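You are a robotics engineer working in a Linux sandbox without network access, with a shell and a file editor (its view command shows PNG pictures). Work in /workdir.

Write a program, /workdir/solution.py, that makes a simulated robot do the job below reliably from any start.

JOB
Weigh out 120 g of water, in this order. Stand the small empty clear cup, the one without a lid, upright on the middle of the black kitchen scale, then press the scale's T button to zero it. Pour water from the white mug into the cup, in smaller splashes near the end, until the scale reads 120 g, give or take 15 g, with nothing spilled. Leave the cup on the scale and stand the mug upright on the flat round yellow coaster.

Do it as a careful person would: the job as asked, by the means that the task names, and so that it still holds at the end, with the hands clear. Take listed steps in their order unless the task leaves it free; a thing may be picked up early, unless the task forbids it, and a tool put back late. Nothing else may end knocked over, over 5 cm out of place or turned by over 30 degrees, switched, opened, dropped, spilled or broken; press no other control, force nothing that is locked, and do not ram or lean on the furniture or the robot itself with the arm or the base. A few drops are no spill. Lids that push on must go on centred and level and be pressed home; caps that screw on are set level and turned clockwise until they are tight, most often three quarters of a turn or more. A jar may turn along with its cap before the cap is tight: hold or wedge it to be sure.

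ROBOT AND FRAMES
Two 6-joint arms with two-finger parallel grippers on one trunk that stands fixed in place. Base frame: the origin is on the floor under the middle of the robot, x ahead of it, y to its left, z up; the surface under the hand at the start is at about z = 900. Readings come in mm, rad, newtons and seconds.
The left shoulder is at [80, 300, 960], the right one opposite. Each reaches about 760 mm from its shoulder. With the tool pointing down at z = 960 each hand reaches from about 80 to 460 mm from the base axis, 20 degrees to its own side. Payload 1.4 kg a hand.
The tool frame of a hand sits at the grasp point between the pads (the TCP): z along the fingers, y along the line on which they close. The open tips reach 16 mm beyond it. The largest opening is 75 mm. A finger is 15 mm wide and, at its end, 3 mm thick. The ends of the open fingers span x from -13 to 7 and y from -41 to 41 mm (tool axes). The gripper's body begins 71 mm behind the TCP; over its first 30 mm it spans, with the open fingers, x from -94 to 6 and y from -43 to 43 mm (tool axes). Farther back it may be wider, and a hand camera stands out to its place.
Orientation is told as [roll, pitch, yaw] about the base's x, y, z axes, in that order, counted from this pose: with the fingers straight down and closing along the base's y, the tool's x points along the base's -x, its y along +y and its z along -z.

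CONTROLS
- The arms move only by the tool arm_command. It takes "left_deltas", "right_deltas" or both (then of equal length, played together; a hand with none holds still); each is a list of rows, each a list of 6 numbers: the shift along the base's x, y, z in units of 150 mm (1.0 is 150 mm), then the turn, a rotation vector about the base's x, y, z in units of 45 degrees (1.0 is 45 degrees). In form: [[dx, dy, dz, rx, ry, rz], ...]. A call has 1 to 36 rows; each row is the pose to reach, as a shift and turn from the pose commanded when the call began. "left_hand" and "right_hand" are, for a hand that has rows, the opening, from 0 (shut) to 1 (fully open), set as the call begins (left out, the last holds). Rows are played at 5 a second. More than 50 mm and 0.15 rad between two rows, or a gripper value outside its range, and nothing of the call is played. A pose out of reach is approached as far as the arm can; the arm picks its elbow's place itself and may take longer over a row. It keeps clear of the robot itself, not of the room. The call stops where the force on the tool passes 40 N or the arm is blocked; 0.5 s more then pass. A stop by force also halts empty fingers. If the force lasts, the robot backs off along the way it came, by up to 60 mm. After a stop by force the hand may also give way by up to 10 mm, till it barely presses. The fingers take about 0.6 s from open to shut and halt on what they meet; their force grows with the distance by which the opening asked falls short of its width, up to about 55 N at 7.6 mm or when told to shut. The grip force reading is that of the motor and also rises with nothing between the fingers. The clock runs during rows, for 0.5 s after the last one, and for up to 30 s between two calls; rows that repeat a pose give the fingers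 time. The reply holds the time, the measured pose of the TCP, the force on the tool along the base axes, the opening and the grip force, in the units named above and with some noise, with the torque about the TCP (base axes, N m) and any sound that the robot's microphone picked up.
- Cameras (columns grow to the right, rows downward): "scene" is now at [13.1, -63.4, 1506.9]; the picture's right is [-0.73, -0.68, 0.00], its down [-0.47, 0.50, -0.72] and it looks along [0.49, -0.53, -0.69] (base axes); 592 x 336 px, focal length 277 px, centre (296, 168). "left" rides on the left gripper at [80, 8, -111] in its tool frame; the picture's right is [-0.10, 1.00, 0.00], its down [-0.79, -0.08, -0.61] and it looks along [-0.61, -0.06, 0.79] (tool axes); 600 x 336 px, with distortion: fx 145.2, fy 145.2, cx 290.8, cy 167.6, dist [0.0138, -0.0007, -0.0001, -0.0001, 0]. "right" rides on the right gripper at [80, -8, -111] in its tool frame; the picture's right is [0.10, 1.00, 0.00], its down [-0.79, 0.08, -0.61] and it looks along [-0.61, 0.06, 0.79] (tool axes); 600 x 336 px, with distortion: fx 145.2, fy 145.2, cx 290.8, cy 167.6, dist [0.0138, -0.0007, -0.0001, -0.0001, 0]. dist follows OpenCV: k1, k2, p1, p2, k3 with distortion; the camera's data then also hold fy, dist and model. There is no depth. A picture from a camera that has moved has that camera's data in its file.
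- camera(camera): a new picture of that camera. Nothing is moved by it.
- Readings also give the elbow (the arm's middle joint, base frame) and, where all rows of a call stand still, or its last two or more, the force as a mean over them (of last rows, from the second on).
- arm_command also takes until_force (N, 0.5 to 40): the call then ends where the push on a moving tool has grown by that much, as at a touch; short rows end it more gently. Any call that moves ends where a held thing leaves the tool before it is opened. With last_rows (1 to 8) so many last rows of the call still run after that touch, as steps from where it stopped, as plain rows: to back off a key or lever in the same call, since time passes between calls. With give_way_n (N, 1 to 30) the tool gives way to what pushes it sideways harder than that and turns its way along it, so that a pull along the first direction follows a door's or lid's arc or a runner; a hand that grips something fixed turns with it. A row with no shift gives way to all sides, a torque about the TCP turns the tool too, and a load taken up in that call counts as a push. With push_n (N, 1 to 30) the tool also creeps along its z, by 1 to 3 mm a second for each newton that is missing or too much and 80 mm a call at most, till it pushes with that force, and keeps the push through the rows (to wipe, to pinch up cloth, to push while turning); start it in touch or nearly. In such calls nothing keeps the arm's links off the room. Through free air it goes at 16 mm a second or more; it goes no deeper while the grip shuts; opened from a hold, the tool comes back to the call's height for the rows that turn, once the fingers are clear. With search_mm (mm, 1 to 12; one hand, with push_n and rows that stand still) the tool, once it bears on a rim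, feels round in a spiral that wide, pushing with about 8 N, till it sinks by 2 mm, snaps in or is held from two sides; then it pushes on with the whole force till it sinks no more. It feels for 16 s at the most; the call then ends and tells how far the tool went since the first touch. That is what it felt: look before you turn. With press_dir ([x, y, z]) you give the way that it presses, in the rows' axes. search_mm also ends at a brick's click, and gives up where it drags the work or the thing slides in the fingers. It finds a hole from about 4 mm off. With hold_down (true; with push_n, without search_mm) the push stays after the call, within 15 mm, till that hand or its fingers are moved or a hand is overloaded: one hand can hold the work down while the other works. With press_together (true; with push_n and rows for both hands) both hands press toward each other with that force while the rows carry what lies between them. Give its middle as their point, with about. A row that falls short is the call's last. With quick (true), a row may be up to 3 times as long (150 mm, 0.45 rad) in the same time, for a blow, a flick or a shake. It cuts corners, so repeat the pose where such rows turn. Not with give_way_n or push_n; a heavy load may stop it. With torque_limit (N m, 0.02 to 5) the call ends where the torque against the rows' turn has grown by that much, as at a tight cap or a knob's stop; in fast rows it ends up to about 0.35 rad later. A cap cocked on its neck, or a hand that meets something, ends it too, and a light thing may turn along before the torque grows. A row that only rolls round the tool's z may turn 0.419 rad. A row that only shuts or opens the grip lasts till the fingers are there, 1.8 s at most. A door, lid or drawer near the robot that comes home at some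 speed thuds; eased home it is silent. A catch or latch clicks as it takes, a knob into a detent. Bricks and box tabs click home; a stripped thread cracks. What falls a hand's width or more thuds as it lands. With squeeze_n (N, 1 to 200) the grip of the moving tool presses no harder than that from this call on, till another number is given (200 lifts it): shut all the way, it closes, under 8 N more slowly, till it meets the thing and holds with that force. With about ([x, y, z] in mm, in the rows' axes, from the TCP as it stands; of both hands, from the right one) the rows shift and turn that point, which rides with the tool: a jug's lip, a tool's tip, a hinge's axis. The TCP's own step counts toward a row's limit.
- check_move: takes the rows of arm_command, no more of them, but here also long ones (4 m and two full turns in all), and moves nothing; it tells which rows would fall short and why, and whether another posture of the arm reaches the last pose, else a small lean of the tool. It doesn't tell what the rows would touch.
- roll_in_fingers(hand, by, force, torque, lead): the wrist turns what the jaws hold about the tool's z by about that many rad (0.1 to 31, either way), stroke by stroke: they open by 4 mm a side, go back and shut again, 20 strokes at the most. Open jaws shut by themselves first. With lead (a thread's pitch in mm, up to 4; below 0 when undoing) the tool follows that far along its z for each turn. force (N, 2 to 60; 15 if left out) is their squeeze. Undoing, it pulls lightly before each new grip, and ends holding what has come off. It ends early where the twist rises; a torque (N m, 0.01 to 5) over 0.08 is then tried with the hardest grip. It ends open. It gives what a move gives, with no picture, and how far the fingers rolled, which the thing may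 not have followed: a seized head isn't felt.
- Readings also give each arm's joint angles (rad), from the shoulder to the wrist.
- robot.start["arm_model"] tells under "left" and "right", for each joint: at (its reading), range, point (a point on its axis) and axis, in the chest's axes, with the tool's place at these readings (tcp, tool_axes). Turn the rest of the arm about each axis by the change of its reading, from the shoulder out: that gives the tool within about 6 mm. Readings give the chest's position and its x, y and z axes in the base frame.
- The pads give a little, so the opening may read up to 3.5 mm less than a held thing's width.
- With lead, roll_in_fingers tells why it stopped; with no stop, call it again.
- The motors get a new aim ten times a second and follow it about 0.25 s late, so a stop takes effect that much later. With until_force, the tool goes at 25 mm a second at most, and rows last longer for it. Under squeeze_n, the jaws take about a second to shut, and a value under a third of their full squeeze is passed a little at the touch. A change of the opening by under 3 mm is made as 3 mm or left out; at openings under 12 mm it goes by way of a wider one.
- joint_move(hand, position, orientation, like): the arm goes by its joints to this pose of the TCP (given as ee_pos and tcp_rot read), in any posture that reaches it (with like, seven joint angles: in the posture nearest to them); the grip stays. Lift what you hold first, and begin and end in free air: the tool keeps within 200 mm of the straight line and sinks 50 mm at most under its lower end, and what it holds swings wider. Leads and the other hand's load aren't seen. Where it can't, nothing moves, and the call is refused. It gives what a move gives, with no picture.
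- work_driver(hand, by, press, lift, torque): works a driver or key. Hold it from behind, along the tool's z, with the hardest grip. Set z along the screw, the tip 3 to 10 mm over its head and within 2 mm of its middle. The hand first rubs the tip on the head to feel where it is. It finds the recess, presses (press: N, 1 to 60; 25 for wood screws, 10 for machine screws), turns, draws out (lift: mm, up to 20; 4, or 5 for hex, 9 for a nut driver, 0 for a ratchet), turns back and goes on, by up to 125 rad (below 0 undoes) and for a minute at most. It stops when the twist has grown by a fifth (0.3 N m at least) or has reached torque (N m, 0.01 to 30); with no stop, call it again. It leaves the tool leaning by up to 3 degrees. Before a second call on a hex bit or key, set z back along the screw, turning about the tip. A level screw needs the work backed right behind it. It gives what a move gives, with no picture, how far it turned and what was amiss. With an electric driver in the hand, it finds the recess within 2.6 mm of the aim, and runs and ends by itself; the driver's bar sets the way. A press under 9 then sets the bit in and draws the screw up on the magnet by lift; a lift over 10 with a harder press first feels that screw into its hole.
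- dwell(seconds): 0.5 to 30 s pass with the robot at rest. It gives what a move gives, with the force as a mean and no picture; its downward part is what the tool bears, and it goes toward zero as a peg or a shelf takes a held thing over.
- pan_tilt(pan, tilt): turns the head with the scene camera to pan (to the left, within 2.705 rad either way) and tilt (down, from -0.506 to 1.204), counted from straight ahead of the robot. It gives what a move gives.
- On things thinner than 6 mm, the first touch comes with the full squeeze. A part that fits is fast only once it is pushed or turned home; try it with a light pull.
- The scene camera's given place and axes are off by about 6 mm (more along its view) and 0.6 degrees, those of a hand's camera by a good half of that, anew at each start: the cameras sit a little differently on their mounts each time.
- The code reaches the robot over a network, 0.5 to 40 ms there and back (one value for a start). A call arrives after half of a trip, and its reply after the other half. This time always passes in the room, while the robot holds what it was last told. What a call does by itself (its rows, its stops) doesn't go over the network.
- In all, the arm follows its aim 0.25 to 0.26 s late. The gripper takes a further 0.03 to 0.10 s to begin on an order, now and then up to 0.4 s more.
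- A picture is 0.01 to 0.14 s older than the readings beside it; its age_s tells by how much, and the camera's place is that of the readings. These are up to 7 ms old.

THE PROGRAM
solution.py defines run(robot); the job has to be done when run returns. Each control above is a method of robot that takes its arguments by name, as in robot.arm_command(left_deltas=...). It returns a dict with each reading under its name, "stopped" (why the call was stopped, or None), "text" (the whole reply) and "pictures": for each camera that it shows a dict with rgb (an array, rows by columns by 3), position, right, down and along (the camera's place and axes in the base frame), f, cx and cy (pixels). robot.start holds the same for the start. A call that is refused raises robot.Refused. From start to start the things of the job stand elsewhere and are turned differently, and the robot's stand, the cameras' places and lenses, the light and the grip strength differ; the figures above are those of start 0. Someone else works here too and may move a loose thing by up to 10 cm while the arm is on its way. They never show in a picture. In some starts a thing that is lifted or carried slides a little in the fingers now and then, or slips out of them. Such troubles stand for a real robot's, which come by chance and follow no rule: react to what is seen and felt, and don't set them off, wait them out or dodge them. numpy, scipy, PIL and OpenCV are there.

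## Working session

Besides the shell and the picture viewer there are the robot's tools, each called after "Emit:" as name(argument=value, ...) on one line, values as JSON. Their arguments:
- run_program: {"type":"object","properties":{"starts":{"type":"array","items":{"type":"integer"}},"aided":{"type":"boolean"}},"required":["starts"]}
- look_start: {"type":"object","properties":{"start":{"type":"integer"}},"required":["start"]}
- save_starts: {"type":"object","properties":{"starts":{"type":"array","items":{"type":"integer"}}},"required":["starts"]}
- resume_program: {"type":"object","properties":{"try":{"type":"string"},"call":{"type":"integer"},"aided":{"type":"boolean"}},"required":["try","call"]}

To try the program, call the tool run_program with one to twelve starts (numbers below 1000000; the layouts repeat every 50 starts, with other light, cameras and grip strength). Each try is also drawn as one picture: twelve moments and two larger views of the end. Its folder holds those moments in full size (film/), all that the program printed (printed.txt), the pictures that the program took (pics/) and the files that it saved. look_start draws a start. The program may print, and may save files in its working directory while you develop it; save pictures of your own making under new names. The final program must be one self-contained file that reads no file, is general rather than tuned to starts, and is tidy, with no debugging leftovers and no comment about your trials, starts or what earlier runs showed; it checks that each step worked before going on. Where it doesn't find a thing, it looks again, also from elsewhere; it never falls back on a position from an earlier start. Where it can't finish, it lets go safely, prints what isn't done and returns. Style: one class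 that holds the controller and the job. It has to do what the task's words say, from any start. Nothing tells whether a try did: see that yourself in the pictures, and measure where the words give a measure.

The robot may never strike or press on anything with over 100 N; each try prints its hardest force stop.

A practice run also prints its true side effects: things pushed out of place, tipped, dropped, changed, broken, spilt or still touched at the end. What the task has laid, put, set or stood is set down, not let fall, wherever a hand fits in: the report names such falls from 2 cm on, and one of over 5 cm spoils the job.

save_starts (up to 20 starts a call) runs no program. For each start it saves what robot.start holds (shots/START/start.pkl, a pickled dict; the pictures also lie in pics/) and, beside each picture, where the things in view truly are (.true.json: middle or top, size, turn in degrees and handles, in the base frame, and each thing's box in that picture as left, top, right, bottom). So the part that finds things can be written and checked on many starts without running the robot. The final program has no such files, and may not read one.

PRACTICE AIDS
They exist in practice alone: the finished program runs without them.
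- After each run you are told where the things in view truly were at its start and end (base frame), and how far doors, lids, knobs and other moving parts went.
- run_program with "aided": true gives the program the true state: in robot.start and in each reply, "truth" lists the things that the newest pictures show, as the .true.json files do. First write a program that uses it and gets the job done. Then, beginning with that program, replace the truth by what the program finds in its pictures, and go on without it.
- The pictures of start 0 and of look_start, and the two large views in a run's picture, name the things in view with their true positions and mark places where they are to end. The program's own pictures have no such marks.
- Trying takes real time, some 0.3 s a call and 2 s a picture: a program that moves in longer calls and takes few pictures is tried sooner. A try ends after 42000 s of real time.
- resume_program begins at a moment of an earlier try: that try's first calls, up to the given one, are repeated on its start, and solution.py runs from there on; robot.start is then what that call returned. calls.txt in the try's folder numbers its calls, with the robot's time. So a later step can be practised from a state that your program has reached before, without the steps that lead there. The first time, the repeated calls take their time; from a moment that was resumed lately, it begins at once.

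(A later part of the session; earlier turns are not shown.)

```bash
cd /workdir; wc dev/p1.py dev/p2.py dev/p3.py; cat build; cat dev/grip.py; cat dev/p1.py
```

```text
  562  3577 26574 dev/p1.py
  441  2817 23564 dev/p2.py
  485  2742 25465 dev/p3.py
 1488  9136 75603 total
#!/bin/bash
# ./build final | ./build dev | ./build VARIANT
cd /workdir; cat dev/p1.py dev/p2.py dev/p3.py > solution.py
[ "$1" = final ] || { if [ -f dev/$1.py ]; then sed "/^#VARIANT/r dev/$1.py" dev/wrap.py; else cat dev/wrap.py; fi >> solution.py; }
python3 dev/lint.py && wc -l solution.py; rm -rf __pycache__
def _run(s):
    global BITE
    s.get_ready()
    cup=apply(s.pose('scale'),PAN[None])[0]
    for BITE in (10.,0.,10.,0.):
        h=s.take_mug(); s.in_mug=s.in_mug or 256
        s.log('BITE',BITE)
        if s.lift('mug'):
            P=s.pose('mug'); up=upright(place_of(P),bearing(P[:3,0]))
            at=lambda t: s.tool_for('mug',up@shift(0,41,0)@spin(x=-np.asarray(t))@shift(0,-41,0))
            s.move(h,*at(np.linspace(0,30,4)),pace=.4)
            if s.review('mug'): s.move(h,*at(np.linspace(30,0,4)),pace=.4)
        s.put_away()
Dev.run=_run
"""Weigh out 120 g of water: cup onto the scale, tare, pour from the mug, mug onto the coaster.

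Lengths are in mm and poses are 4 x 4 matrices in the base frame. The arms read their own poses
only roughly, so one Kalman filter tracks the joint errors, the camera mounts and the things
together. It is fed by fitting the things' outlines to the pictures.
"""
from itertools import product
from types import SimpleNamespace

import cv2
import numpy as np
from scipy.spatial.transform import Rotation

TARGET, TOLERANCE = 120, 15
TABLE = 900.0
UP = np.array([0.0, 0.0, 1.0])
DOWN = np.diag([-1.0, 1.0, -1.0])
SIDE = {"left": 1, "right": -1}
OTHER = {"left": "right", "right": "left"}
inv, norm = np.linalg.inv, np.linalg.norm


# ---------------------------------------------------------------- geometry

def unit(v):
    return v / (norm(v, axis=-1, keepdims=True) + 1e-12)


def dot(a, b):
    return (a * b).sum(-1)


def vector(x, y, z):
    return np.stack(np.broadcast_arrays(x, y, z), -1).astype(float)


def turn(rotvec):
    rotvec = np.asarray(rotvec, float)
    return Rotation.from_rotvec(rotvec.reshape(-1, 3)).as_matrix().reshape(rotvec.shape + (3,))


def frame(axes, place=(0, 0, 0)):
    pose = np.zeros(np.broadcast_shapes(axes.shape[:-2], np.shape(place)[:-1]) + (4, 4))
    pose[..., :3, :3], pose[..., :3, 3], pose[..., 3, 3] = axes, place, 1
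    return pose


def shift(x=0, y=0, z=0):
    return frame(np.eye(3), vector(x, y, z))


def spin(x=0, y=0, z=0):
    """The pose turned by a rotation vector in degrees."""
    return frame(turn(np.radians(vector(x, y, z))))


def upright(place, yaw=0):
    return frame(turn(np.radians(vector(0, 0, yaw))), place)


def pitched(pitch):
    """Tool axes with the fingers raised from straight down toward x by so many degrees."""
    return spin(y=-np.asarray(pitch)) @ frame(DOWN)


def place_of(pose):
    return pose[..., :3, 3]


def bearing(v):
    return np.degrees(np.arctan2(v[..., 1], v[..., 0]))


def wrap(degrees):
    return (degrees + 180) % 360 - 180


def apply(pose, points):
    return points @ np.swapaxes(pose[..., :3, :3], -1, -2) + pose[..., None, :3, 3]


def backed(tool, back, up):
    """A tool pose drawn back level and raised."""
    return frame(tool[..., :3, :3], place_of(tool) - back * unit(tool[..., :3, 2] * [1, 1, 0]) + up * UP)


def between(a, b):
    """The shift and the rotation vector, in base axes, that lead from one pose to another."""
    return b[:3, 3] - a[:3, 3], Rotation.from_matrix(b[:3, :3] @ a[:3, :3].T).as_rotvec()


def stride(a, b, length, angle):
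    """How many steps of at most this length and angle lie between two poses."""
    step, rotvec = between(a, b)
    return max(norm(step) / length, norm(rotvec) / angle)


def blend(a, b, parts):
    step, rotvec = between(a, b)
    parts = np.asarray(parts)[..., None]
    return frame(turn(parts * rotvec) @ a[:3, :3], a[:3, 3] + parts * step)


def screw(twist):
    """The motion of a small twist (rotation vector, then velocity)."""
    return frame(turn(twist[..., :3]), (turn(twist[..., :3] / 2) @ twist[..., 3:, None])[..., 0])


def adjoint(pose):
    """Carries twists from a pose's own axes to those of its parent."""
    axes = pose[:3, :3]
    return np.block([[axes, np.zeros((3, 3))], [np.cross(pose[:3, 3], axes.T).T, axes]])


def combinations(*choices):
    """One array for each list of choices, together running through all combinations."""
    return [grid.ravel() for grid in np.meshgrid(*choices, indexing="ij")]


def ring(radius, z, count=48):
    angle = np.arange(count) * 2 * np.pi / count
    return vector(radius * np.cos(angle), radius * np.sin(angle), z)


def box(xs, ys, zs):
    return np.array(list(product(xs, ys, zs)), float)


def resample(points, step):
    length = np.r_[0, np.cumsum(norm(np.diff(points, axis=0), axis=1))]
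    marks = np.arange(step / 2, length[-1], step)
    return np.stack([np.interp(marks, length, column) for column in points.T], -1)


def plate(half_x, half_y, corner, z):
    """The edge of a rectangle with round corners."""
    arc = apply(spin(z=3.75), ring(corner, z))
    edge = arc + np.sign(arc) * [half_x - corner, half_y - corner, 0]
    return resample(np.vstack([edge, edge[:1]]), min(corner, 5))


# ---------------------------------------------------------------- the things
# Each has its origin under its middle. The scale's display and the mug's handle lie toward -x.

CUP_RADIUS, CUP_FOOT, CUP_HEIGHT = 35.0, 27.5, 85.0
MUG_RADIUS, MUG_BORE, MUG_HEIGHT, MUG_DEPTH = 41.0, 38.0, 110.0, 105.0
MUG_GRAMS = 95.0
HANDLE = np.array([-73.5, 0.0, 63.0])
COASTER_RADIUS, COASTER_HEIGHT = 56.0, 4.0
SIZE = {"cup": (CUP_RADIUS, CUP_HEIGHT), "mug": (MUG_RADIUS, MUG_HEIGHT), "coaster": (COASTER_RADIUS, COASTER_HEIGHT)}
PAN = np.array([18.0, 0.0, 18.0])
BUTTON = np.array([-86.0, -55.0, 21.0])
DISPLAY, DISPLAY_HALF = np.array([-86.4, 0.0, 18.0]), (12.4, 30.9)


def part(cue, *points, tube=0.0, above=-1.0):
    """A convex body, or a tube along a curve, whose edges above some height stand out in the named cue."""
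    return SimpleNamespace(cue=cue, points=np.vstack(points), tube=tube, above=above)


HANDLE_CURVE = resample(vector([-44, -60, -69, -73.5, -73.5, -69, -60, -44], 0,
                               [93, 93, 88, 78, 46, 36, 31, 31]), 5)
SHAPES = {
    "scale": [part("dark", plate(110, 85, 21, 18), plate(110, 85, 21, 0), above=17.5),
              part("light", plate(*DISPLAY_HALF, 1, 0) + DISPLAY)],
    "coaster": [part("yellow", ring(COASTER_RADIUS, 0), ring(COASTER_RADIUS, COASTER_HEIGHT))],
    "mug": [part("white", ring(MUG_RADIUS, 3), ring(MUG_RADIUS, MUG_HEIGHT)),
            part("ridge", ring(MUG_RADIUS - 1.5, MUG_HEIGHT, 30), tube=1.5),
            part("white", HANDLE_CURVE, tube=5.5)],
    "cup": [part("clear", ring(CUP_FOOT, 0), ring(CUP_RADIUS, CUP_HEIGHT))],
}


def distance_to(name, pose, points):
    """How far points lie outside a thing."""
    x, y, z = np.moveaxis(apply(inv(pose), points), -1, 0)
    if name == "scale":
        return norm(np.maximum(vector(abs(x) - 110, abs(y) - 85, z - BUTTON[2]), 0), axis=-1)
    radius, height = SIZE[name]
    body = np.hypot(np.maximum(np.hypot(x, y) - radius, 0), np.maximum(abs(z - height / 2) - height / 2, 0))
    if name == "mug":
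        return np.minimum(body, norm(np.maximum(vector(abs(x + 60) - 20, abs(y) - 6, abs(z - 62) - 37), 0), axis=-1))
    return body


# ---------------------------------------------------------------- the arms

UPPER_ARM, FOREARM, WRIST_LINK = 264.0, 252.2, 74.0
WRIST = np.array([-44.0, 0.0, -166.3])
STIFFNESS = np.array([80e3, 80e3, 80e3, 11e3, 11e3, 11e3])  # N mm a radian
FRICTION = np.array([0.004, 0.008, 0.007, 0.007, 0.004, 0.004])  # radians by which the joints trail their commands


def shoulder(hand):
    return np.array([60.0, 300.0 * SIDE[hand], 960.0])


def posture(hand, tool):
    """The joints' places and axes for tool poses, and the strain: 0 at ease, 1 at a limit of the arm."""
    along, wrist = tool[..., :3, 2], apply(tool, WRIST[None])[..., 0, :]
    out = unit((wrist - shoulder(hand)) * [1, 1, 0])
    across = np.cross(UP, out)
    link = unit(along - dot(along, across)[..., None] * across)
    root, bend = shoulder(hand) + 20 * out, wrist - WRIST_LINK * link
    span = norm(bend - root, axis=-1)
    spread = np.arccos(np.clip((UPPER_ARM ** 2 + span ** 2 - FOREARM ** 2) / (2 * UPPER_ARM * span), -1, 1))
    lean = np.arctan2(dot(bend - root, out), (bend - root)[..., 2]) - spread
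    elbow = root + UPPER_ARM * (np.sin(lean)[..., None] * out + np.cos(lean)[..., None] * UP)
    forearm, swivel = unit(bend - elbow), np.cross(across, link)
    flex = np.arctan2(dot(np.cross(forearm, link), across), dot(forearm, link)) - 0.24
    sway = np.arcsin(np.clip(dot(along, across), -1, 1))
    roll = np.arctan2(dot(np.cross(swivel, tool[..., :3, 0]), along), dot(swivel, tool[..., :3, 0]))
    strain = np.max([(span - 455) / 47, (230 - span) / 100, (abs(lean - 0.26) - 1.45) / 0.3,
                     (abs(flex) - 1.2) / 0.3, (abs(sway) - 0.85) / 0.45, (abs(roll) - 1.7) / 0.3,
                     (130 - dot(wrist - shoulder(hand), out)) / 90, 0 * span], axis=0)
    angles = np.stack([np.arctan2(out[..., 1], out[..., 0]), lean,
                       np.arccos(np.clip(dot(forearm, elbow - root) / UPPER_ARM, -1, 1)), flex, -sway, roll], -1)
    return SimpleNamespace(strain=strain, angles=angles, places=[shoulder(hand), root, elbow, bend, wrist, wrist],
                           axes=[UP, across, across, across, swivel, along])


def joint_twists(hand, tool):
    arm = posture(hand, tool)
    return np.hstack([arm.axes, np.cross(arm.places, arm.axes)])


def bent(hand, tool, angles):
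    """The motion of a tool when the arm's joints turn by small angles."""
    return np.linalg.multi_dot(list(screw(joint_twists(hand, tool) * angles[:, None])))


def finger(gap, side):
    return np.array([(6, 0, 15), (-6, 0, 15), (6, 4, 13), (-6, 4, 13), (6, 20, -48), (6, 0, -60),
                     (-94, 0, -66), (-94, 20, -66), (6, 22, -72)]) * [1, side, 1] + [0, side * gap / 2, 0]


def finger_backs(gap):
    """The outer edges of the fingers as a hand's own camera sees them."""
    back = np.array([(5, 1.5, 14.5), (5, 3, 12), (5, 17, -40), (5, 8, -40), (-2.7, 0, 11.4)]) + [0, gap / 2, 0]
    return [part("black", back * [1, side, 1], above=-38) for side in (1, -1)]


def hand_bodies(gap):
    """Convex bodies, in tool axes, that make up a gripper."""
    return [finger(gap, 1), finger(gap, -1), box((-94, 6), (-45, 45), (-71, -101)),
            np.vstack([ring(33, z, 12) for z in (-101, -130, -160, -195)]) + [WRIST[0], 0, 0]]


def arm_balls(hand, tool, gap):
    """Centres and radii of balls that stand for an arm. The first four are the fingers."""
    half = gap / 2
    balls = np.array([(-2, half, 7, 9), (-2, -half, 7, 9), (-20, half + 4, -30, 22), (-20, -half - 4, -30, 22),
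                      (-16, 30, -80, 26), (-16, -30, -80, 26), (-72, 30, -80, 26), (-72, -30, -80, 26),
                      (-44, 0, -125, 38), (30, 0, -125, 18), (84, 8 * SIDE[hand], -117, 21), (*WRIST, 48)])
    _, root, elbow, bend, _, _ = posture(hand, tool).places
    limb = np.stack([bend, (2 * bend + elbow) / 3, (bend + 2 * elbow) / 3, elbow, (elbow + root) / 2], -2)
    return np.concatenate([apply(tool, balls[:, :3]), limb], -2), np.r_[balls[:, 3], [52] * 5]


# ---------------------------------------------------------------- pictures

FIT_NOISE = np.diag([0.006] * 3 + [0.9] * 3) ** 2


def make_view(picture):
    """A picture with its lens and its cues, each scaled so that a clear edge is a step of about 1."""
    red, green, blue = picture["rgb"].astype(np.float32).transpose(2, 0, 1)
    grey = (red + green + blue) / 3
    cues = {"dark": (0.6 * blue - red) / 40, "black": -red / 30, "light": grey / 50, "ridge": blue / 14,
            "yellow": (np.minimum(red, green) - 0.55 * np.maximum(red, green) - 0.45 * blue) / 20,
            "white": (np.minimum(red, blue) - 0.3 * np.maximum(red, green)) / 20,
            "clear": -abs(np.log(blue + 40) - 1.8 * np.log(red + 40) + 4.15) / 0.085}
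    axes = Rotation.from_matrix(np.array([picture[k] for k in ("right", "down", "along")]).T).as_matrix()
    return SimpleNamespace(cues=cues, blurred={}, grey=grey, colours=(red, green, blue),
                           told=frame(axes, picture["position"]),
                           focal=np.array([picture["f"], picture.get("fy", picture["f"])]),
                           centre=np.array([picture["cx"], picture["cy"]]) - 0.5,
                           distortion=picture.get("dist", (0, 0))[:2])


def project(view, points):
    local = (points - view.pose[:3, 3]) @ view.pose[:3, :3]
    flat = local[..., :2] / np.maximum(local[..., 2:], 1e-3)
    square = np.minimum(dot(flat, flat), 9)[..., None]
    flat = flat * (1 + square * (view.distortion[0] + square * view.distortion[1]))
    return np.clip(flat * view.focal + view.centre, -9999, 9999)


def sample(image, pixels):
    """Values between the pixels; NaN outside the picture."""
    grid = pixels.reshape(-1, pixels.shape[-2], 2).astype(np.float32)
    return cv2.remap(image, grid, None, cv2.INTER_LINEAR, borderValue=np.nan).reshape(pixels.shape[:-1])


def silhouette(view, points):
    """Indices of the points that bound a convex body in a picture."""
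    ahead = np.flatnonzero((points - view.pose[:3, 3]) @ view.pose[:3, 2] > 8)
    if len(ahead) < 3:
        return ahead[:0]
    return ahead[cv2.convexHull(project(view, points[ahead]).astype(np.float32), returnPoints=False)[:, 0]]


def depth_map(view, bodies):
    """For each pixel, how far off the nearest of these convex bodies is."""
    depth = np.full(view.grey.shape, 9999, np.float32)
    ranges = [norm(body.mean(0) - place_of(view.pose)) for body in bodies]
    for index in np.argsort(ranges)[::-1]:
        edge = bodies[index][silhouette(view, bodies[index])]
        if len(edge):
            cv2.fillConvexPoly(depth, np.int32(project(view, edge).round()), float(ranges[index]))
    return cv2.erode(depth, np.ones((5, 5), np.uint8), borderValue=0)


def in_sight(view, points):
    return sample(view.depth, project(view, points)) > norm(points - place_of(view.pose), axis=-1)


def meets_mug(points, ways):
    """Whether rays from points run into the mug's body, all in its axes."""
    rays = points[..., None, :] + np.arange(3, 130, 3)[:, None] * unit(ways)[..., None, :]
    return ((norm(rays[..., :2], axis=-1) < MUG_RADIUS) & (abs(2 * rays[..., 2] - MUG_HEIGHT) < MUG_HEIGHT)).any(-1)


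def outline(view, pose, shape):
    """The visible edges of a shape: for each part, points in the shape's axes and their normals in the picture."""
    eye, edges = place_of(inv(pose) @ view.pose), []
    for piece in shape:
        if piece.tube:
            out = unit(np.cross(np.gradient(piece.points, axis=0), piece.points - eye)) * piece.tube
            core = np.vstack([piece.points] * 2)
            points = core + np.vstack([out, -out])
            normals = unit(project(view, apply(pose, points)) - project(view, apply(pose, core)))
            free = ~meets_mug(core, eye - core)
        else:
            corners = piece.points[silhouette(view, apply(pose, piece.points))]
            fine = resample(np.vstack([corners, corners[:1]]), 1.0) if len(corners) else corners
            picks = np.flatnonzero(fine[:, 2] > piece.above)[::int(np.clip(len(fine) // 50, 3, 7))]
            if len(picks) < 5:
                continue
            way = unit(np.gradient(project(view, apply(pose, fine)), axis=0))[picks]
            points, normals = fine[picks], way[:, ::-1] * [1, -1]
            free = np.ones(len(points), bool)
        seen = free & in_sight(view, apply(pose, points))
        if seen.any():
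            edges.append(SimpleNamespace(part=piece, points=points[seen], normals=normals[seen], share=seen.mean()))
    return edges


def support(view, poses, edges, reach):
    """For each pose, how well the picture bears the edges out, from 1 down; reach is the blur in pixels."""
    steps = []
    for edge in edges:
        key = (edge.part.cue, reach)
        if key not in view.blurred:
            view.blurred[key] = cv2.GaussianBlur(view.cues[edge.part.cue], (0, 0), 0.5 * reach)
        pixels = project(view, apply(poses, edge.points))
        inner, outer = (sample(view.blurred[key], pixels + way * reach * edge.normals) for way in (-1, 1))
        steps.append(np.nan_to_num(inner - outer))
    steps = np.concatenate(steps, -1)
    return np.maximum(steps / np.hypot(steps, 0.8), -0.3).mean(-1)


def edge_offsets(view, pose, edge, reach):
    """How far along its normal each point's edge lies in the picture, and how strong it is."""
    marks = np.arange(-reach - 1.5, reach + 1.6, 0.5)
    pixels = project(view, apply(pose, edge.points))[:, None] + marks[:, None] * edge.normals[:, None]
    along = (edge.normals[:, ::-1] * [1, -1])[:, None]
    profile = np.mean([sample(view.cues[edge.part.cue], pixels + k * along) for k in (-1, 0, 1)], 0)
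    steps, marks = np.nan_to_num(profile[:, :-4] - profile[:, 4:]), marks[2:-2]
    if edge.part.cue == "white":
        steps = np.maximum(steps, -0.6 * steps)
    best = 1 + np.argmax((steps * (1 - 0.3 * (marks / reach) ** 2))[:, 1:-1], 1)
    before, peak, after = (steps[np.arange(len(best)), best + k] for k in (-1, 0, 1))
    return marks[best] + 0.25 * np.clip((after - before) / np.maximum(2 * peak - before - after, 1e-3), -2, 2), peak


def edge_motion(view, pose, edges, modes):
    """How many pixels each point moves along its normal for each column of twists."""
    points, normals = np.vstack([e.points for e in edges]), np.vstack([e.normals for e in edges])
    moved = project(view, apply(pose @ screw(0.01 * modes.T), points)) - project(view, apply(pose, points))
    return 100 * dot(moved, normals).T


def fit_outline(view, pose, shape, doubt, random):
    """Fit a shape to a picture, given the covariance of its twist; None if too little of it shows.

    Gives the twist, the information that the picture holds on it, and the share of the outline that was met.
    """
    edges = outline(view, pose, shape)
    if not edges or edges[0].part is not shape[0] or edges[0].share < 0.2:
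        return None
    modes = np.linalg.cholesky(doubt + FIT_NOISE)
    best, cloud = np.zeros(6), 1.3 * np.eye(6)
    motion = edge_motion(view, pose, edges, modes)
    for count in (1500, 500, 400, 300, 300, 300, 300):
        spread = np.median(norm(motion @ cloud, axis=1))
        if spread < 0.9:
            break
        trials = np.vstack([best, best + random.standard_normal((count, 6)) @ cloud.T])
        reach = int(np.clip(round(spread / 2.5), 1, 5))
        merit = 60 * support(view, pose @ screw(trials @ modes.T), edges, reach) - 0.5 * dot(trials, trials)
        elite = trials[np.argsort(-merit)[:20]]
        best = elite[0]
        cloud = np.linalg.cholesky(0.6 * (elite - best).T @ (elite - best) / 20 + 0.03 * cloud @ cloud.T)
        edges = outline(view, pose @ screw(modes @ best), shape) or edges
    for reach in (3.5, 2.5, 2.0):
        now = pose @ screw(modes @ best)
        edges = outline(view, now, shape)
        if not edges or edges[0].part is not shape[0]:
            return None
        offsets, strength = np.hstack([edge_offsets(view, now, edge, reach) for edge in edges])
        motion, step = edge_motion(view, now, edges, modes), np.zeros(6)
        slack = np.hypot(0.6, 0.6 * view.focal[0] / norm(
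            apply(now, np.vstack([e.points for e in edges])) - place_of(view.pose), axis=1))
        for _ in range(4):
            miss = (offsets - motion @ step) / slack
            weights = np.clip(strength - 0.25, 0, 0.75) / (1 + (2 * miss / reach) ** 2) ** 2 / (4 * slack ** 2)
            gain = motion.T * weights @ motion
            step = np.linalg.solve(gain + np.eye(6), motion.T @ (weights * offsets) - best)
        best = best + step
    met = (strength > 0.45) & (abs(miss) < 1.5)
    return SimpleNamespace(twist=modes @ best, information=inv(modes).T @ gain @ inv(modes), surprise=best @ best,
                           met=met[:len(edges[0].points)].mean(), share=edges[0].share, edges=edges, hits=met)


def share_met(fit):
    return fit.hits.mean() if fit else 0.0


def search_table(view, shape, middle, extent, yaws):
    """Likely upright poses of a shape around a place, the best first."""
    pixel = norm(middle - place_of(view.pose)) / view.focal[0]
    reach = int(np.clip(round(5 / pixel), 2, 5))
    near = np.arange(-40, 40, 8 if len(yaws) > 1 else 5)
    offsets = vector(*combinations(near, near), 0)
    tiles = np.arange(-(extent // 80), extent // 80 + 1) * 80
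    found = []
    for x, y, yaw in product(tiles, tiles, yaws):
        centre = middle + [x, y, 0]
        if min(norm(centre - shoulder(hand)) for hand in SIDE) > 880:
            continue
        edges = outline(view, upright(centre, yaw), shape)
        if edges and edges[0].share > 0.3:
            poses = upright(centre + offsets, yaw)
            merit = support(view, poses, edges, reach) * min(1, 0.4 + edges[0].share)
            found.append((merit.max(), poses[merit.argmax()]))
    return sorted(found, key=lambda entry: -entry[0])


# The display's characters as strokes, x to the right and y up, in hundredths of the type size.
GLYPHS = {
    "0": [(28, 64, 17, 60, 12, 50, 11, 34, 12, 19, 17, 9, 28, 4, 38, 9, 43, 19, 45, 34, 43, 50, 38, 60, 28, 64)],
    "1": [(10, 53, 28, 64, 30, 64, 30, 5), (11, 5, 48, 5)],
    "2": [(11, 53, 17, 61, 28, 64, 39, 61, 44, 50, 40, 39, 17, 19, 9, 5, 47, 5)],
    "3": [(11, 54, 17, 62, 28, 64, 39, 61, 43, 51, 38, 40, 24, 35, 39, 31, 45, 20, 40, 8, 28, 4, 16, 7, 10, 16)],
    "4": [(39, 5, 39, 64, 34, 64, 7, 22, 7, 19, 50, 19)],
    "5": [(44, 64, 14, 64, 12, 35, 29, 41, 41, 36, 46, 23, 41, 9, 28, 4, 16, 7, 10, 15)],
    "6": [(43, 57, 38, 62, 29, 64, 17, 59, 11, 44, 11, 26, 16, 10, 28, 4, 40, 9, 45, 22, 41, 35, 30, 39, 20, 36, 12, 28)],
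    "7": [(9, 63, 45, 63, 45, 59, 30, 34, 24, 18, 22, 5)],
    "8": [(28, 36, 16, 41, 12, 51, 17, 61, 28, 65, 39, 61, 44, 51, 40, 41, 28, 36, 15, 31, 10, 20, 15, 8, 28, 4,
           41, 8, 46, 20, 41, 31, 28, 36)],
    "9": [(12, 12, 17, 7, 26, 4, 38, 9, 44, 25, 44, 43, 39, 59, 27, 64, 15, 60, 10, 47, 14, 34, 25, 29, 35, 32, 43, 41)],
    "g": [(47, 48, 47, 2, 42, -12, 31, -16, 20, -14, 14, -8),
          (46, 36, 38, 46, 27, 48, 16, 43, 11, 27, 15, 11, 26, 6, 38, 9, 46, 18)],
    "-": [(9, 26, 24, 26)],
    " ": [],
}
ADVANCE = {" ": 27.8, "-": 33.3, "g": 61.1}
READINGS = np.arange(-40, 300)


def draw_reading(grams):
    """The ink of the display for a weight, at 2 pixels a mm."""
    strokes, pen = [], 0
    for character in f"{grams} g":
        strokes += [np.reshape(stroke, (-1, 2)) + [pen, 0] for stroke in GLYPHS[character]]
        pen += ADVANCE.get(character, 55.6)
    size = min(1.76, 425 / pen)
    ink = np.zeros((200, 496), np.float32)
    cv2.polylines(ink, [np.int32((stroke - [pen / 2 - 1, 24]) * [size, -size] + [248, 100]) for stroke in strokes],
                  False, 1, round(11 * size))
    return cv2.resize(ink, (124, 50), interpolation=cv2.INTER_AREA)


def read_display(view, scale, inks, likely):
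    """The weight shown, or None if it is not legible. Of two that look alike, the one nearer the likely one wins."""
    across, down = np.meshgrid((np.arange(124) - 61.5) / 2, (np.arange(50) - 24.5) / 2)
    points = apply(scale, vector(-down, -across, 0) + DISPLAY)
    if not in_sight(view, points)[4:-4, 4:-4].all():
        return None
    match = np.zeros(len(inks))
    for stretch in (0.96, 0.98, 1, 1.02, 1.04):
        points = apply(scale, vector(-down, -stretch * across, 0) + DISPLAY)
        face = np.nan_to_num(sample(view.grey, project(view, points)))
        paper = cv2.GaussianBlur(cv2.dilate(face, np.ones((31, 15), np.uint8)), (0, 0), 6)
        dark = (1 - face / np.maximum(paper, 1))[2:-2, 2:-2]
        match = np.maximum(match, [cv2.matchTemplate(dark, ink[4:-4, 5:-5], cv2.TM_CCOEFF_NORMED).max()
                                   for ink in inks])
    best = np.argmax(match - 0.0003 * np.clip(abs(READINGS - likely), 5, 60))
    return int(READINGS[best]) if match[best] > 0.8 else None


def edge_colours(view, pose, edge):
    """The median colours just inside and just outside the lower part of an outline."""
    low = edge.points[:, 2] <= np.median(edge.points[:, 2]) + 1
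    pixels = project(view, apply(pose, edge.points[low]))
    return [np.array([np.median(np.nan_to_num(sample(colour, pixels + way * edge.normals[low]))) + 1
                      for colour in view.colours]) for way in (-3.5, 4.5)]


def handle_evidence(view, mug, yaws):
    """How strongly a picture shows the handle, as a white ridge, for each of these yaws of the mug."""
    cue, eye = view.cues["white"], place_of(view.pose)
    core = apply(upright(place_of(mug), yaws), HANDLE_CURVE)
    out = 11 * unit(np.cross(np.gradient(core, axis=1), core - eye))
    middle, one, other = (sample(cue, project(view, core + k * out)) for k in (0, 1, -1))
    white = np.median(np.nan_to_num(sample(cue, project(view, apply(mug, ring(25, 60))))))
    behind = meets_mug(core - place_of(mug), eye - core)
    body = depth_map(view, [apply(mug, SHAPES["mug"][0].points)])
    before = sample(body, project(view, core)) < 9000
    votes = np.tanh(np.where(before, np.clip(middle - np.maximum(one, other), 0, 2) / 2 - 0.1,
                             np.minimum((2 * middle - one - other) / 4 - 0.2, middle - 0.4 * white)))
    return np.nansum(votes * (in_sight(view, core) & ~behind), 1)


def water_line(view, mug):
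    """How far under the rim the dark line of the water lies on the mug's far wall; None if it does not show."""
    eye, drops, darkness = place_of(inv(mug) @ view.pose), np.arange(14, 75, 0.5), []
    for drop in drops:
        line = ring(MUG_BORE, MUG_HEIGHT - drop, 120)
        at_rim = line + (eye - line) * drop / (eye[2] - line[0, 2])
        line = apply(mug, line[norm(at_rim[:, :2], axis=1) < MUG_BORE - 7])
        if len(line) < 8 or not in_sight(view, line).all():
            break
        under, on, over = (sample(view.grey, project(view, line + k * UP)).mean() for k in (-5, 0, 5))
        darkness.append(0.4 * under + 0.6 * over - on)
    return drops[np.argmax(darkness)] if darkness and max(darkness) > 4 else None


# ---------------------------------------------------------------- water

def water_under(tilt, head=0.0):
    """The grams of water in the tilted mug when it stands so many mm over the lip."""
    across = (np.arange(100) + 0.5) / 50 * MUG_BORE
    slope = np.radians(np.asarray(tilt, float))[..., None]
    depth = MUG_DEPTH + np.asarray(head)[..., None] / np.cos(slope) - across * np.tan(slope)
    return np.maximum(depth, 0) @ np.sqrt(across * (2 * MUG_BORE - across)) * MUG_BORE / 25000


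def brim_tilt(grams):
    """The tilt at which so much water reaches the lip."""
    tilts = np.arange(88.0, 0, -0.5)
    return np.interp(grams, water_under(tilts), tilts)


def pouring(cup, heading, side, tilt, away=0.0):
    """The mug tilted sideways with its lip over the cup's middle, or up to all the way beside it as away nears 1."""
    slope = np.radians(np.maximum(tilt, 45))
    height = CUP_HEIGHT + CUP_RADIUS / np.tan(slope) + (9 + away + 20 * away * (1 - away)) / np.sin(slope)
    return (upright(cup, heading) @ shift(0, -side * 70 * away, height) @ spin(x=-side * np.asarray(tilt))
            @ shift(0, -side * MUG_RADIUS, -MUG_HEIGHT))
```

```bash
cd /workdir; cat dev/p2.py
```

```text
# ---------------------------------------------------------------- the job

STATES = ("scene", "left", "right", "left joints", "right joints", *SHAPES)
BLOCK = {name: slice(6 * i, 6 * i + 6) for i, name in enumerate(STATES)}
JOINT_ERROR = np.radians([1.0, 1.0, 1.3, 2.2, 1.6, 3.5])
JOINT_DRIFT = np.radians([0.15, 0.25, 0.3, 0.4, 0.3, 0.4])
JOINT_SAG = np.radians([0.1, 0.5, 0.6, 1.0, 0.4, 0.5])
MATCH = {"scale": 0.6, "coaster": 0.55, "mug": 0.5, "cup": 0.4}  # share of an outline that must be met
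NUDGED = [0, 0, 0.08, 10, 10, 0]
CREPT, SWUNG, SLID = [0.01, 0.06, 0.01, 2.5, 0.3, 2.5], [0.02, 0.25, 0.02, 2, 0.5, 2], [0.03, 0.2, 0.03, 14, 1, 9]
TALL = ("cup", "mug")
YAWS = np.arange(0, 360, 3.0)
OPEN = 75.0
CUP_GRIPS = ((52, 48, 0), (57, 48, 0), (63, 56, 0), (69, 64, 0), (66, 72, 7), (60, 72, 14))  # pitch, height, lean
RIM_GRIPS = ((25, 16, 0), (35, 16, 2), (45, 16, 5), (52, 14, 7), (60, 10, 8), (66, 7, 9))  # pitch, depth, ahead
HANDLE_GRIPS = ((60, 0), (65, 3), (70, 8), (74, 12))  # pitch, height over the handle's middle
BITE = 10.0  # how far the grasp point goes past the handle's bar
CUP_STAGES = ((90, 110), (81, 83), (72, 56), (62, 30))  # back, up
RIM_STAGES = ((55, 70), (30, 51), (4, 32))
HANDLE_STAGES = ((85, 105), (70, 75), (60, 48), (52, 22))
BUTTON_STAGES = ((20, 50), (0, 18))
CARRY_HEIGHT, HOVER_HEIGHT = 38.0, 22.0
WEIR = 0.63  # grams a second that run over the lip for each square mm of head


class WaterWeigher:
    def __init__(self, robot):
        self.robot, self.reading = robot, robot.start
        self.random = np.random.default_rng(0)
        self.doubt = np.zeros((6 * len(STATES),) * 2)
        self.mount = {camera: np.eye(4) for camera in ("scene", *SIDE)}
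        self.joint_error = {hand: np.zeros(6) for hand in SIDE}
        self.things, self.holder, self.picked_at, self.views = {}, {}, {}, {}
        self.drive = {hand: self.idle_drive(hand) for hand in SIDE}
        self.facing = np.degrees(self.reading["head pan, tilt"][0])
        self.inks = [cv2.GaussianBlur(draw_reading(grams), (0, 0), 2.0) for grams in READINGS]
        self.in_cup, self.in_mug, self.bench_colour, self.watchers = 0, None, None, set()
        self.loosen("scene", [0.009, 0.009, 0.009, 4, 4, 7])
        for hand in SIDE:
            self.loosen(hand, [0.005, 0.005, 0.005, 2.5, 2.5, 4])
            self.loosen(hand + " joints", JOINT_ERROR)

    # ------------------------------------------------------------ the filter

    def read(self, hand):
        """The tool's pose as the motors tell it."""
        axes = Rotation.from_euler("xyz", self.reading[hand + "_tcp_rot"]).as_matrix() @ DOWN
        return frame(axes, self.reading[hand + "_ee_pos"])

    def gap(self, hand):
        return self.reading[hand + "_finger_gap"]

    def correction(self, hand, read):
        """The motion from where a tool is read to where it is."""
        return bent(hand, read, self.joint_error[hand])

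    def tool(self, hand):
        return self.correction(hand, self.read(hand)) @ self.read(hand)

    def as_read(self, hand, tool):
        read = tool
        for _ in range(3):
            read = inv(self.correction(hand, read)) @ tool
        return read

    def pose(self, name):
        return self.tool(self.holder[name]) @ self.things[name] if name in self.holder else self.things[name]

    def loosen(self, name, deviations):
        """Add doubt to a part of the state; for a held thing it is told in the tool's axes."""
        carry = adjoint(inv(self.things[name])) if name in self.holder else np.eye(6)
        self.doubt[BLOCK[name], BLOCK[name]] += carry * np.square(deviations) @ carry.T

    def reset(self, name, pose, deviations, hand=None):
        """Start afresh on a thing, which stands free or rides with a hand."""
        self.holder.pop(name, None)
        self.things[name] = inv(self.tool(hand)) @ pose if hand else pose
        if hand:
            self.holder[name] = hand
        self.doubt[BLOCK[name]] = self.doubt[:, BLOCK[name]] = 0
        self.loosen(name, deviations)

    def twists(self, name, pose):
        """How each entry of the state moves a camera or a thing."""
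        twists = np.zeros((6, len(self.doubt)))
        twists[:, BLOCK[name]] = adjoint(pose)
        hand = name if name in SIDE else self.holder.get(name)
        if hand:
            twists[:, BLOCK[hand + " joints"]] = joint_twists(hand, self.read(hand)).T
        return twists

    def learn(self, link, fit, noise=FIT_NOISE):
        """Take in a fitted twist, which depends on the state through link."""
        cross = self.doubt @ link.T
        expected = link @ cross + noise
        change = cross @ np.linalg.solve(expected, fit.twist)
        self.doubt -= cross @ fit.information @ inv(np.eye(6) + expected @ fit.information) @ cross.T
        self.doubt = (self.doubt + self.doubt.T) / 2
        for poses in (self.mount, self.things):
            for name in poses:
                poses[name] = poses[name] @ screw(change[BLOCK[name]])
        for hand in SIDE:
            self.joint_error[hand] += change[BLOCK[hand + " joints"]]

    # ------------------------------------------------------------ seeing

    def snap(self, camera):
        view = self.views[camera] = make_view(self.robot.camera(camera=camera)["pictures"][camera])
        view.camera = camera
        for name in self.things:
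            if name not in self.holder:
                self.loosen(name, [0, 0, 0.02 if name == "mug" else 0.002, 0.5, 0.5, 0])
        return view

    def prepare(self, view, name):
        """Give a view its best known pose, and mask what may hide the named thing."""
        view.pose = view.told @ self.mount[view.camera]
        if view.camera in SIDE:
            view.pose = self.correction(view.camera, self.read(view.camera)) @ view.pose
        bodies = []
        for hand in SIDE:
            tool = self.tool(hand)
            bodies += [apply(tool, body) for body in hand_bodies(self.gap(hand))]
            if view.camera != hand:
                disc = ring(1, 0, 10) @ view.pose[:3, :3].T
                joints, stalk = posture(hand, tool).places[1:5], apply(tool, box((0, 85), (0,), (-120,)))
                bodies += [np.vstack([a + 48 * disc, b + 48 * disc]) for a, b in zip(joints, joints[1:])]
                bodies.append(np.vstack([end + 18 * disc for end in stalk]))
        if name != "mug" and "mug" in self.things:
            bodies.append(apply(self.pose("mug"), SHAPES["mug"][0].points))
        view.depth = depth_map(view, bodies)
        return view

    def fit_thing(self, view, name):
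        """How a thing's twist in a view depends on the state, and the fit of its outline."""
        self.prepare(view, name)
        pose = self.pose(name)
        link = adjoint(inv(pose)) @ (self.twists(name, pose) - self.twists(view.camera, view.pose))
        return link, fit_outline(view, pose, SHAPES[name], link @ self.doubt @ link.T, self.random)

    def track(self, view, name, again=True):
        """Whether a thing is about where it is expected, learning from it if so; None if it is hidden."""
        link, fit = self.fit_thing(view, name)
        if fit and fit.met > MATCH[name] + (0 if again else 0.12) and fit.surprise < 25:
            self.learn(link, fit)
            return True
        if not fit or fit.share < 0.5:
            return None if again else False
        if again and view.camera == self.holder.get(name, "scene"):
            self.loosen(name, SLID if name in self.holder else NUDGED)
            return self.track(view, name, again=False)
        return False

    def look(self, *cameras):
        """For each thing: True if a camera sees it where expected, else False if one should have, else None."""
        seen = dict.fromkeys(SHAPES)
        for view in [self.snap(camera) for camera in cameras]:
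            if view.camera in SIDE and self.gap(view.camera) > 25 and view.camera not in self.holder.values():
                self.fit_fingers(view)
            if view.camera in SIDE:
                self.orient(view)
            for name in SHAPES:
                result = self.track(view, name)
                if result is not None:
                    seen[name] = seen[name] or result
        return seen

    def least_doubt(self, name, steps, score):
        """Loosen a part of the state by steps, as far as that clearly raises a score."""
        guesses = []
        for deviations in steps:
            self.loosen(name, deviations)
            guesses.append((score() - 0.09 * len(guesses), self.doubt.copy()))
        self.doubt = max(guesses, key=lambda guess: guess[0])[1]

    def orient(self, view):
        """Get a hand's camera roughly right from all that stands in its view, since one outline alone can mislead."""
        joints, scale = view.camera + " joints", self.pose("scale")
        self.prepare(view, None if "mug" in self.holder else "mug")
        parts = [part(piece.cue, apply(inv(scale) @ self.pose(name), piece.points), above=piece.above)
                 for name in ("mug", "scale", "coaster") if name not in self.holder
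                 for piece in SHAPES[name] if not piece.tube]
        shape = [edge.part for edge in outline(view, scale, parts) if edge.share > 0.4]
        link = -adjoint(inv(scale)) @ self.twists(view.camera, view.pose)

        def fit_all():
            return fit_outline(view, scale, shape, link @ self.doubt @ link.T + 4 * FIT_NOISE, self.random)

        if len(shape) > 1:
            self.least_doubt(joints, (0 * JOINT_ERROR, JOINT_ERROR), lambda: share_met(fit_all()))
            fit, doubt = fit_all(), self.doubt.copy()
            if share_met(fit) > 0.55:
                self.learn(link, fit, 5 * FIT_NOISE)
                self.doubt += 0.25 * (doubt - self.doubt)

    def fit_fingers(self, view):
        """Learn how a hand's camera sits on its mount from the outline of its fingers."""
        hand = self.prepare(view, None).camera
        view.depth = depth_map(view, [])
        link = np.zeros((6, len(self.doubt)))
        link[:, BLOCK[hand]] = -adjoint(inv(self.tool(hand)) @ view.pose)
        fit = fit_outline(view, self.tool(hand), finger_backs(self.gap(hand)), link @ self.doubt @ link.T, self.random)
        if share_met(fit) > 0.35:
            self.learn(link, fit)

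    def find(self, view, name):
        """Search the whole table for a thing, and the top of the scale as well for the cup."""
        self.prepare(view, name)
        shape = SHAPES[name][:2]
        yaws = self.facing + np.arange(-40, 41, 10) if name == "scale" else [0]
        candidates = search_table(view, shape, np.array([200, 0, TABLE]), 1100, yaws)[:30]
        if name == "cup":
            candidates += search_table(view, shape, apply(self.pose("scale"), PAN[None])[0], 80, yaws)[:1]
        for merit, pose in candidates:
            if name != "scale" and not -200 < (inv(self.pose("scale")) @ pose)[0, 3] < 240:
                continue
            fit = fit_outline(view, pose, shape, np.diag([1e-4, 1e-4, 0.01, 25, 25, 4]), self.random)
            if merit < 0.55 or not fit or len(fit.edges) < len(shape) or min(fit.share, fit.hits.mean()) < 0.6:
                continue
            inside, outside = edge_colours(view, pose @ screw(fit.twist), fit.edges[0])
            if name == "scale":
                self.bench_colour = unit(outside)
            if name == "cup" and not self.looks_clear(inside, outside, on_scale=pose[2, 3] > TABLE + 9):
                continue
            self.reset(name, pose, [0, 0, 0.1, 6, 6, 0])
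            if name == "mug":
                self.find_handle(view)
            return self.track(view, name)
        return False

    def looks_clear(self, inside, outside, on_scale):
        """Whether the colours along an outline are those of clear plastic before the scale or the bench."""
        red, _, blue = inside / outside
        if on_scale:
            return 1.2 < red < 2.5 and 0.9 < blue / red < 1.3
        return norm(unit(outside) - self.bench_colour) < 0.08 and 0.55 < red < 1 and 1.12 < blue / red < 2.2

    def find_handle(self, view):
        mug = self.pose("mug")
        evidence = handle_evidence(self.prepare(view, "mug"), mug, YAWS)
        change = wrap(YAWS[evidence.argmax()] - bearing(mug[:3, 0]))
        if abs(change) > 14:
            self.reset("mug", mug @ spin(z=change), [0, 0, 0.08, 5, 5, 0])

    def survey(self, *needed):
        """Check on all things with the head and search for those that have moved, from several views if need be."""
        missing = set(needed)
        for swing, tilt in ((0, 0.9), (0, 0.8), (25, 0.85), (-25, 0.85), (60, 0.85), (-60, 0.85)):
            self.face(self.facing + swing, tilt)
            view = self.snap("scene")
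            for name in SHAPES:
                seen = name in self.things and self.track(view, name)
                lost = seen is False or (seen is None and name in missing)
                if lost and name not in self.holder and (name == "scale" or "scale" in self.things):
                    seen = self.find(view, name)
                if seen:
                    missing.discard(name)
            if not missing:
                return self.face(self.facing, 0.9)
            for hand in SIDE:
                if hand not in self.holder.values():
                    self.park(hand)
        raise RuntimeError("cannot find the " + ", ".join(sorted(missing)))

    def face(self, pan, tilt):
        if norm(np.subtract(self.reading["head pan, tilt"], (np.radians(pan), tilt))) > 0.02:
            self.reading = self.robot.pan_tilt(pan=float(np.radians(pan)), tilt=tilt)
            self.loosen("scene", [0.006, 0.006, 0.006, 3, 3, 3])

    def shown(self, camera):
        """What the display shows to a camera, or None."""
        view = self.prepare(self.snap(camera), "scale")
        scale = self.pose("scale")
        fit = fit_outline(view, scale, SHAPES["scale"][1:], np.diag([3e-4] * 3 + [4] * 3), self.random)
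        return read_display(view, scale @ screw(fit.twist), self.inks, self.in_cup) if fit else None

    def weigh(self, camera):
        """The weight once the display is steady, or None."""
        last = self.shown(camera)
        for _ in range(6):
            self.wait(0.6)
            grams = self.shown(camera)
            if grams is not None and last is not None and abs(grams - last) <= 1:
                return grams
            last = grams
        return None

    # ------------------------------------------------------------ moving

    def wait(self, seconds):
        self.reading = self.robot.dwell(seconds=seconds)

    def idle_drive(self, hand):
        """What is asked of an arm that is commanded to just where it is."""
        return SimpleNamespace(goal=self.read(hand), commanded=self.read(hand), lead=np.zeros(6), force=np.zeros(3))

    def command(self, hand):
        """The pose to command for an arm's goal: its joints act as springs, against friction and the tool's force."""
        drive = self.drive[hand]
        point = place_of(drive.goal @ self.things["mug"] @ shift(z=38) if self.holder.get("mug") == hand else drive.goal)
        torques = joint_twists(hand, drive.goal) @ np.r_[np.cross(point, drive.force), drive.force]
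        return bent(hand, drive.goal, drive.lead + torques / STIFFNESS) @ drive.goal

    def play(self, hand, reads, force=None, **options):
        """Play tool poses, given as they should read, a row each, and ease into a force. False if the arm lags."""
        drive = self.drive[hand]
        forces = np.linspace(drive.force, drive.force if force is None else force, len(reads))
        for first in range(0, len(reads), 36):
            before, origin, rows = self.read(hand), drive.commanded, []
            for read, drive.force in zip(reads[first:first + 36], forces[first:]):
                motion = posture(hand, read).angles - posture(hand, drive.goal).angles
                drive.goal, drive.lead = read, np.clip(drive.lead + 2 * motion, -FRICTION, FRICTION)
                command = self.command(hand)
                drive.commanded = blend(drive.commanded, command, 1 / max(1, stride(drive.commanded, command, 48, 0.14)))
                rows.append(np.hstack(between(origin, drive.commanded)) / np.repeat([150, np.pi / 4], 3))
            self.reading = self.robot.arm_command(**{hand + "_deltas": np.array(rows).tolist()}, **options)
            self.loosen(hand + " joints", JOINT_DRIFT * np.sqrt(min(4, stride(before, self.read(hand), 70, 0.35))))
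            if self.reading["stopped"] or stride(self.read(hand), drive.goal, 45, 0.25) > 1:
                self.drive[hand] = self.idle_drive(hand)
                return False
        return True

    def move(self, hand, *poses, pace=1.0, **options):
        """Take the tool through poses, easing in and out."""
        reads = [self.drive[hand].goal] + [self.as_read(hand, pose) for pose in poses]
        legs = [stride(a, b, 28, 0.09) + 1e-6 for a, b in zip(reads, reads[1:])]
        marks = np.cumsum([0] + legs)
        count = int(np.ceil(marks[-1] / pace)) + 1
        eased = (1 - np.cos(np.pi * np.r_[1:count + 1, count] / count)) / 2
        at = np.interp(eased * marks[-1], marks, np.arange(len(marks))).clip(0, len(legs) - 1e-9)
        return self.play(hand, [blend(reads[int(t)], reads[int(t) + 1], t % 1) for t in at], **options)

    def settle(self, hand, pose, within=1.5):
        """Work off what the soft joints leave between the tool and a pose, but do not press on what is in the way."""
        unmet = np.zeros(3)
        for attempt in range(8):
            start = self.tool(hand)
            if stride(start, pose, 1, 0.01) < within + 0.75 * max(attempt - 2, 0) or norm(unmet) > 14:
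                break
            if not self.urge(hand, blend(start, pose, 0.25 if attempt else 0.1), pose):
                return False
            asked, made = 0.8 * place_of(pose - start), place_of(self.tool(hand) - start)
            unmet = (unmet + asked - made) * (dot(asked, made) < 0.4 * dot(asked, asked))
        if norm(unmet) > 10:
            self.urge(hand, shift(*unmet) @ pose, pose)
        return norm(place_of(self.tool(hand) - pose)) < within + 5

    def urge(self, hand, start, pose):
        """Add the step from a start to a pose to what the arm is commanded."""
        self.drive[hand].goal = self.as_read(hand, start)
        self.drive[hand].commanded = self.command(hand)
        return self.move(hand, pose, pace=0.4)

    def grip(self, hand, gap, squeeze=200, rows=2):
        self.play(hand, [self.drive[hand].goal] * rows, squeeze_n=squeeze, **{hand + "_hand": gap / OPEN})

    def exert(self, hand, force):
        """Have a tool bear or push with a force where it stands."""
        self.play(hand, [self.drive[hand].goal] * (3 + int(norm(force - self.drive[hand].force) / 2)), force)

    def balls(self, hand, tools, gap):
        """The balls of an arm, followed by those of what it holds."""
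        centres, radii = arm_balls(hand, tools, gap)
        for name in (name for name in self.holder if self.holder[name] == hand):
            radius, height = SIZE[name]
            held = np.vstack([ring(radius - 6, 6, 8), (height - 25) * UP])
            centres = np.concatenate([centres, apply(tools @ self.things[name], held)], -2)
            radii = np.r_[radii, [4] * 8, radius]
        return centres, radii

    def trouble(self, hand, tools, gap=OPEN, touching=None, carrying=None, other=None, berth=0):
        """How awkward tool poses are for reach and room; up to about 1 is fine, from 4 on they will not do.

        The fingers may be touching one thing, and one that is carried is out of the way. The other arm stands
        still, or goes through the given tool poses. Berth is extra room to give to the things that could tip.
        """
        centres, radii = (arm_balls if carrying else self.balls)(hand, tools, gap)
        room = centres[..., 2] - TABLE - radii
        if "scale" in self.things:
            behind = apply(inv(self.pose("scale")), centres)[..., 0] - 125
            room = np.minimum(room, np.maximum(room - 70, -behind - radii))
        for name in self.things:
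            if name not in self.holder and name != carrying:
                apart = distance_to(name, self.things[name], centres) - radii
                if name == touching:
                    apart[..., :4] += 99
                elif name in TALL:
                    apart -= berth
                room = np.minimum(room, apart)
        others, sizes = self.balls(OTHER[hand], self.tool(OTHER[hand])[None] if other is None else other,
                                   self.gap(OTHER[hand]))
        for centre, size in zip(others.reshape(-1, 3), np.tile(sizes, len(others))):
            room = np.minimum(room, norm(centres - centre, axis=-1) - radii - size - 20)
        strain = posture(hand, tools).strain
        return 2 * strain ** 2 + 30 * np.maximum(strain - 0.9, 0) + (np.maximum(14 - room.min(-1), 0) / 7) ** 2

    def route(self, hand, goal):
        """Tool poses that swing round the shoulder to a goal, by as small a detour up or inward as keeps them clear."""
        loaded = hand in self.holder.values()
        ends, stands = [self.tool(hand), goal], []
        for end in ends:
            stands.append(upright(shoulder(hand), bearing(apply(end, WRIST[None])[0] - shoulder(hand))))
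        parts = np.linspace(0, 1, 25)
        lift, draw, delay = (column[:, None] for column in combinations(
            (0, 15, 35, 70, 120, 180), (0, 50, 110, 180), (0, 0.2)))
        ahead = np.clip((parts - delay) / (1 - 2 * delay), 0, 1)
        bump = np.minimum(1, 4 * np.minimum(parts, 1 - parts))
        paths = (blend(*stands, ahead) @ shift(-draw * bump, 0, lift * bump)
                 @ blend(inv(stands[0]) @ ends[0], inv(stands[1]) @ ends[1], ahead))
        trouble = self.trouble(hand, paths, self.gap(hand), berth=0 if loaded else 30)
        if loaded:
            trouble = np.maximum(trouble, np.linspace(*trouble[0, [0, -1]], len(parts)))
        cost = trouble.sum(1, keepdims=True) + (lift + draw) / (2 if loaded else 60) + delay
        return paths[cost.argmin(), 1:]

    def travel(self, hand, goal, within, **options):
        """Take an empty hand to a pose, aiming a little high since the arm sags on the way."""
        return self.move(hand, *self.route(hand, backed(goal, 0, 12)), **options) and self.settle(hand, goal, within)

    def park(self, hand):
        """Take an arm out of the head's view and the other arm's way; stretched, if its elbow would hide the bench."""
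        self.watchers.discard(hand)
        toward = np.clip(SIDE[hand] * self.facing, -20, 50)
        goal = (upright(shoulder(hand), SIDE[hand] * (60 + 1.2 * toward))
                @ shift(235 + 6 * max(toward - 15, 0), 0, 110) @ pitched(30))
        if norm(place_of(self.tool(hand) - goal)) > 50:
            self.travel(hand, goal, within=30)

    def get_ready(self):
        """Raise and park the arms, and find everything."""
        for hand in SIDE:
            start = self.tool(hand)
            back = upright(0 * UP, self.facing)[:3, 0] * (-35 if start[2, 3] < TABLE + 40 else 0)
            self.move(hand, shift(*back) @ start, shift(*back[:2], max(0, TABLE + 150 - start[2, 3])) @ start,
                      **{hand + "_hand": 1.0})
            self.park(hand)
            self.fit_fingers(self.snap(hand))
        self.survey("scale")
        self.facing = bearing(self.pose("scale")[:3, 0])
        self.survey(*SHAPES)
```

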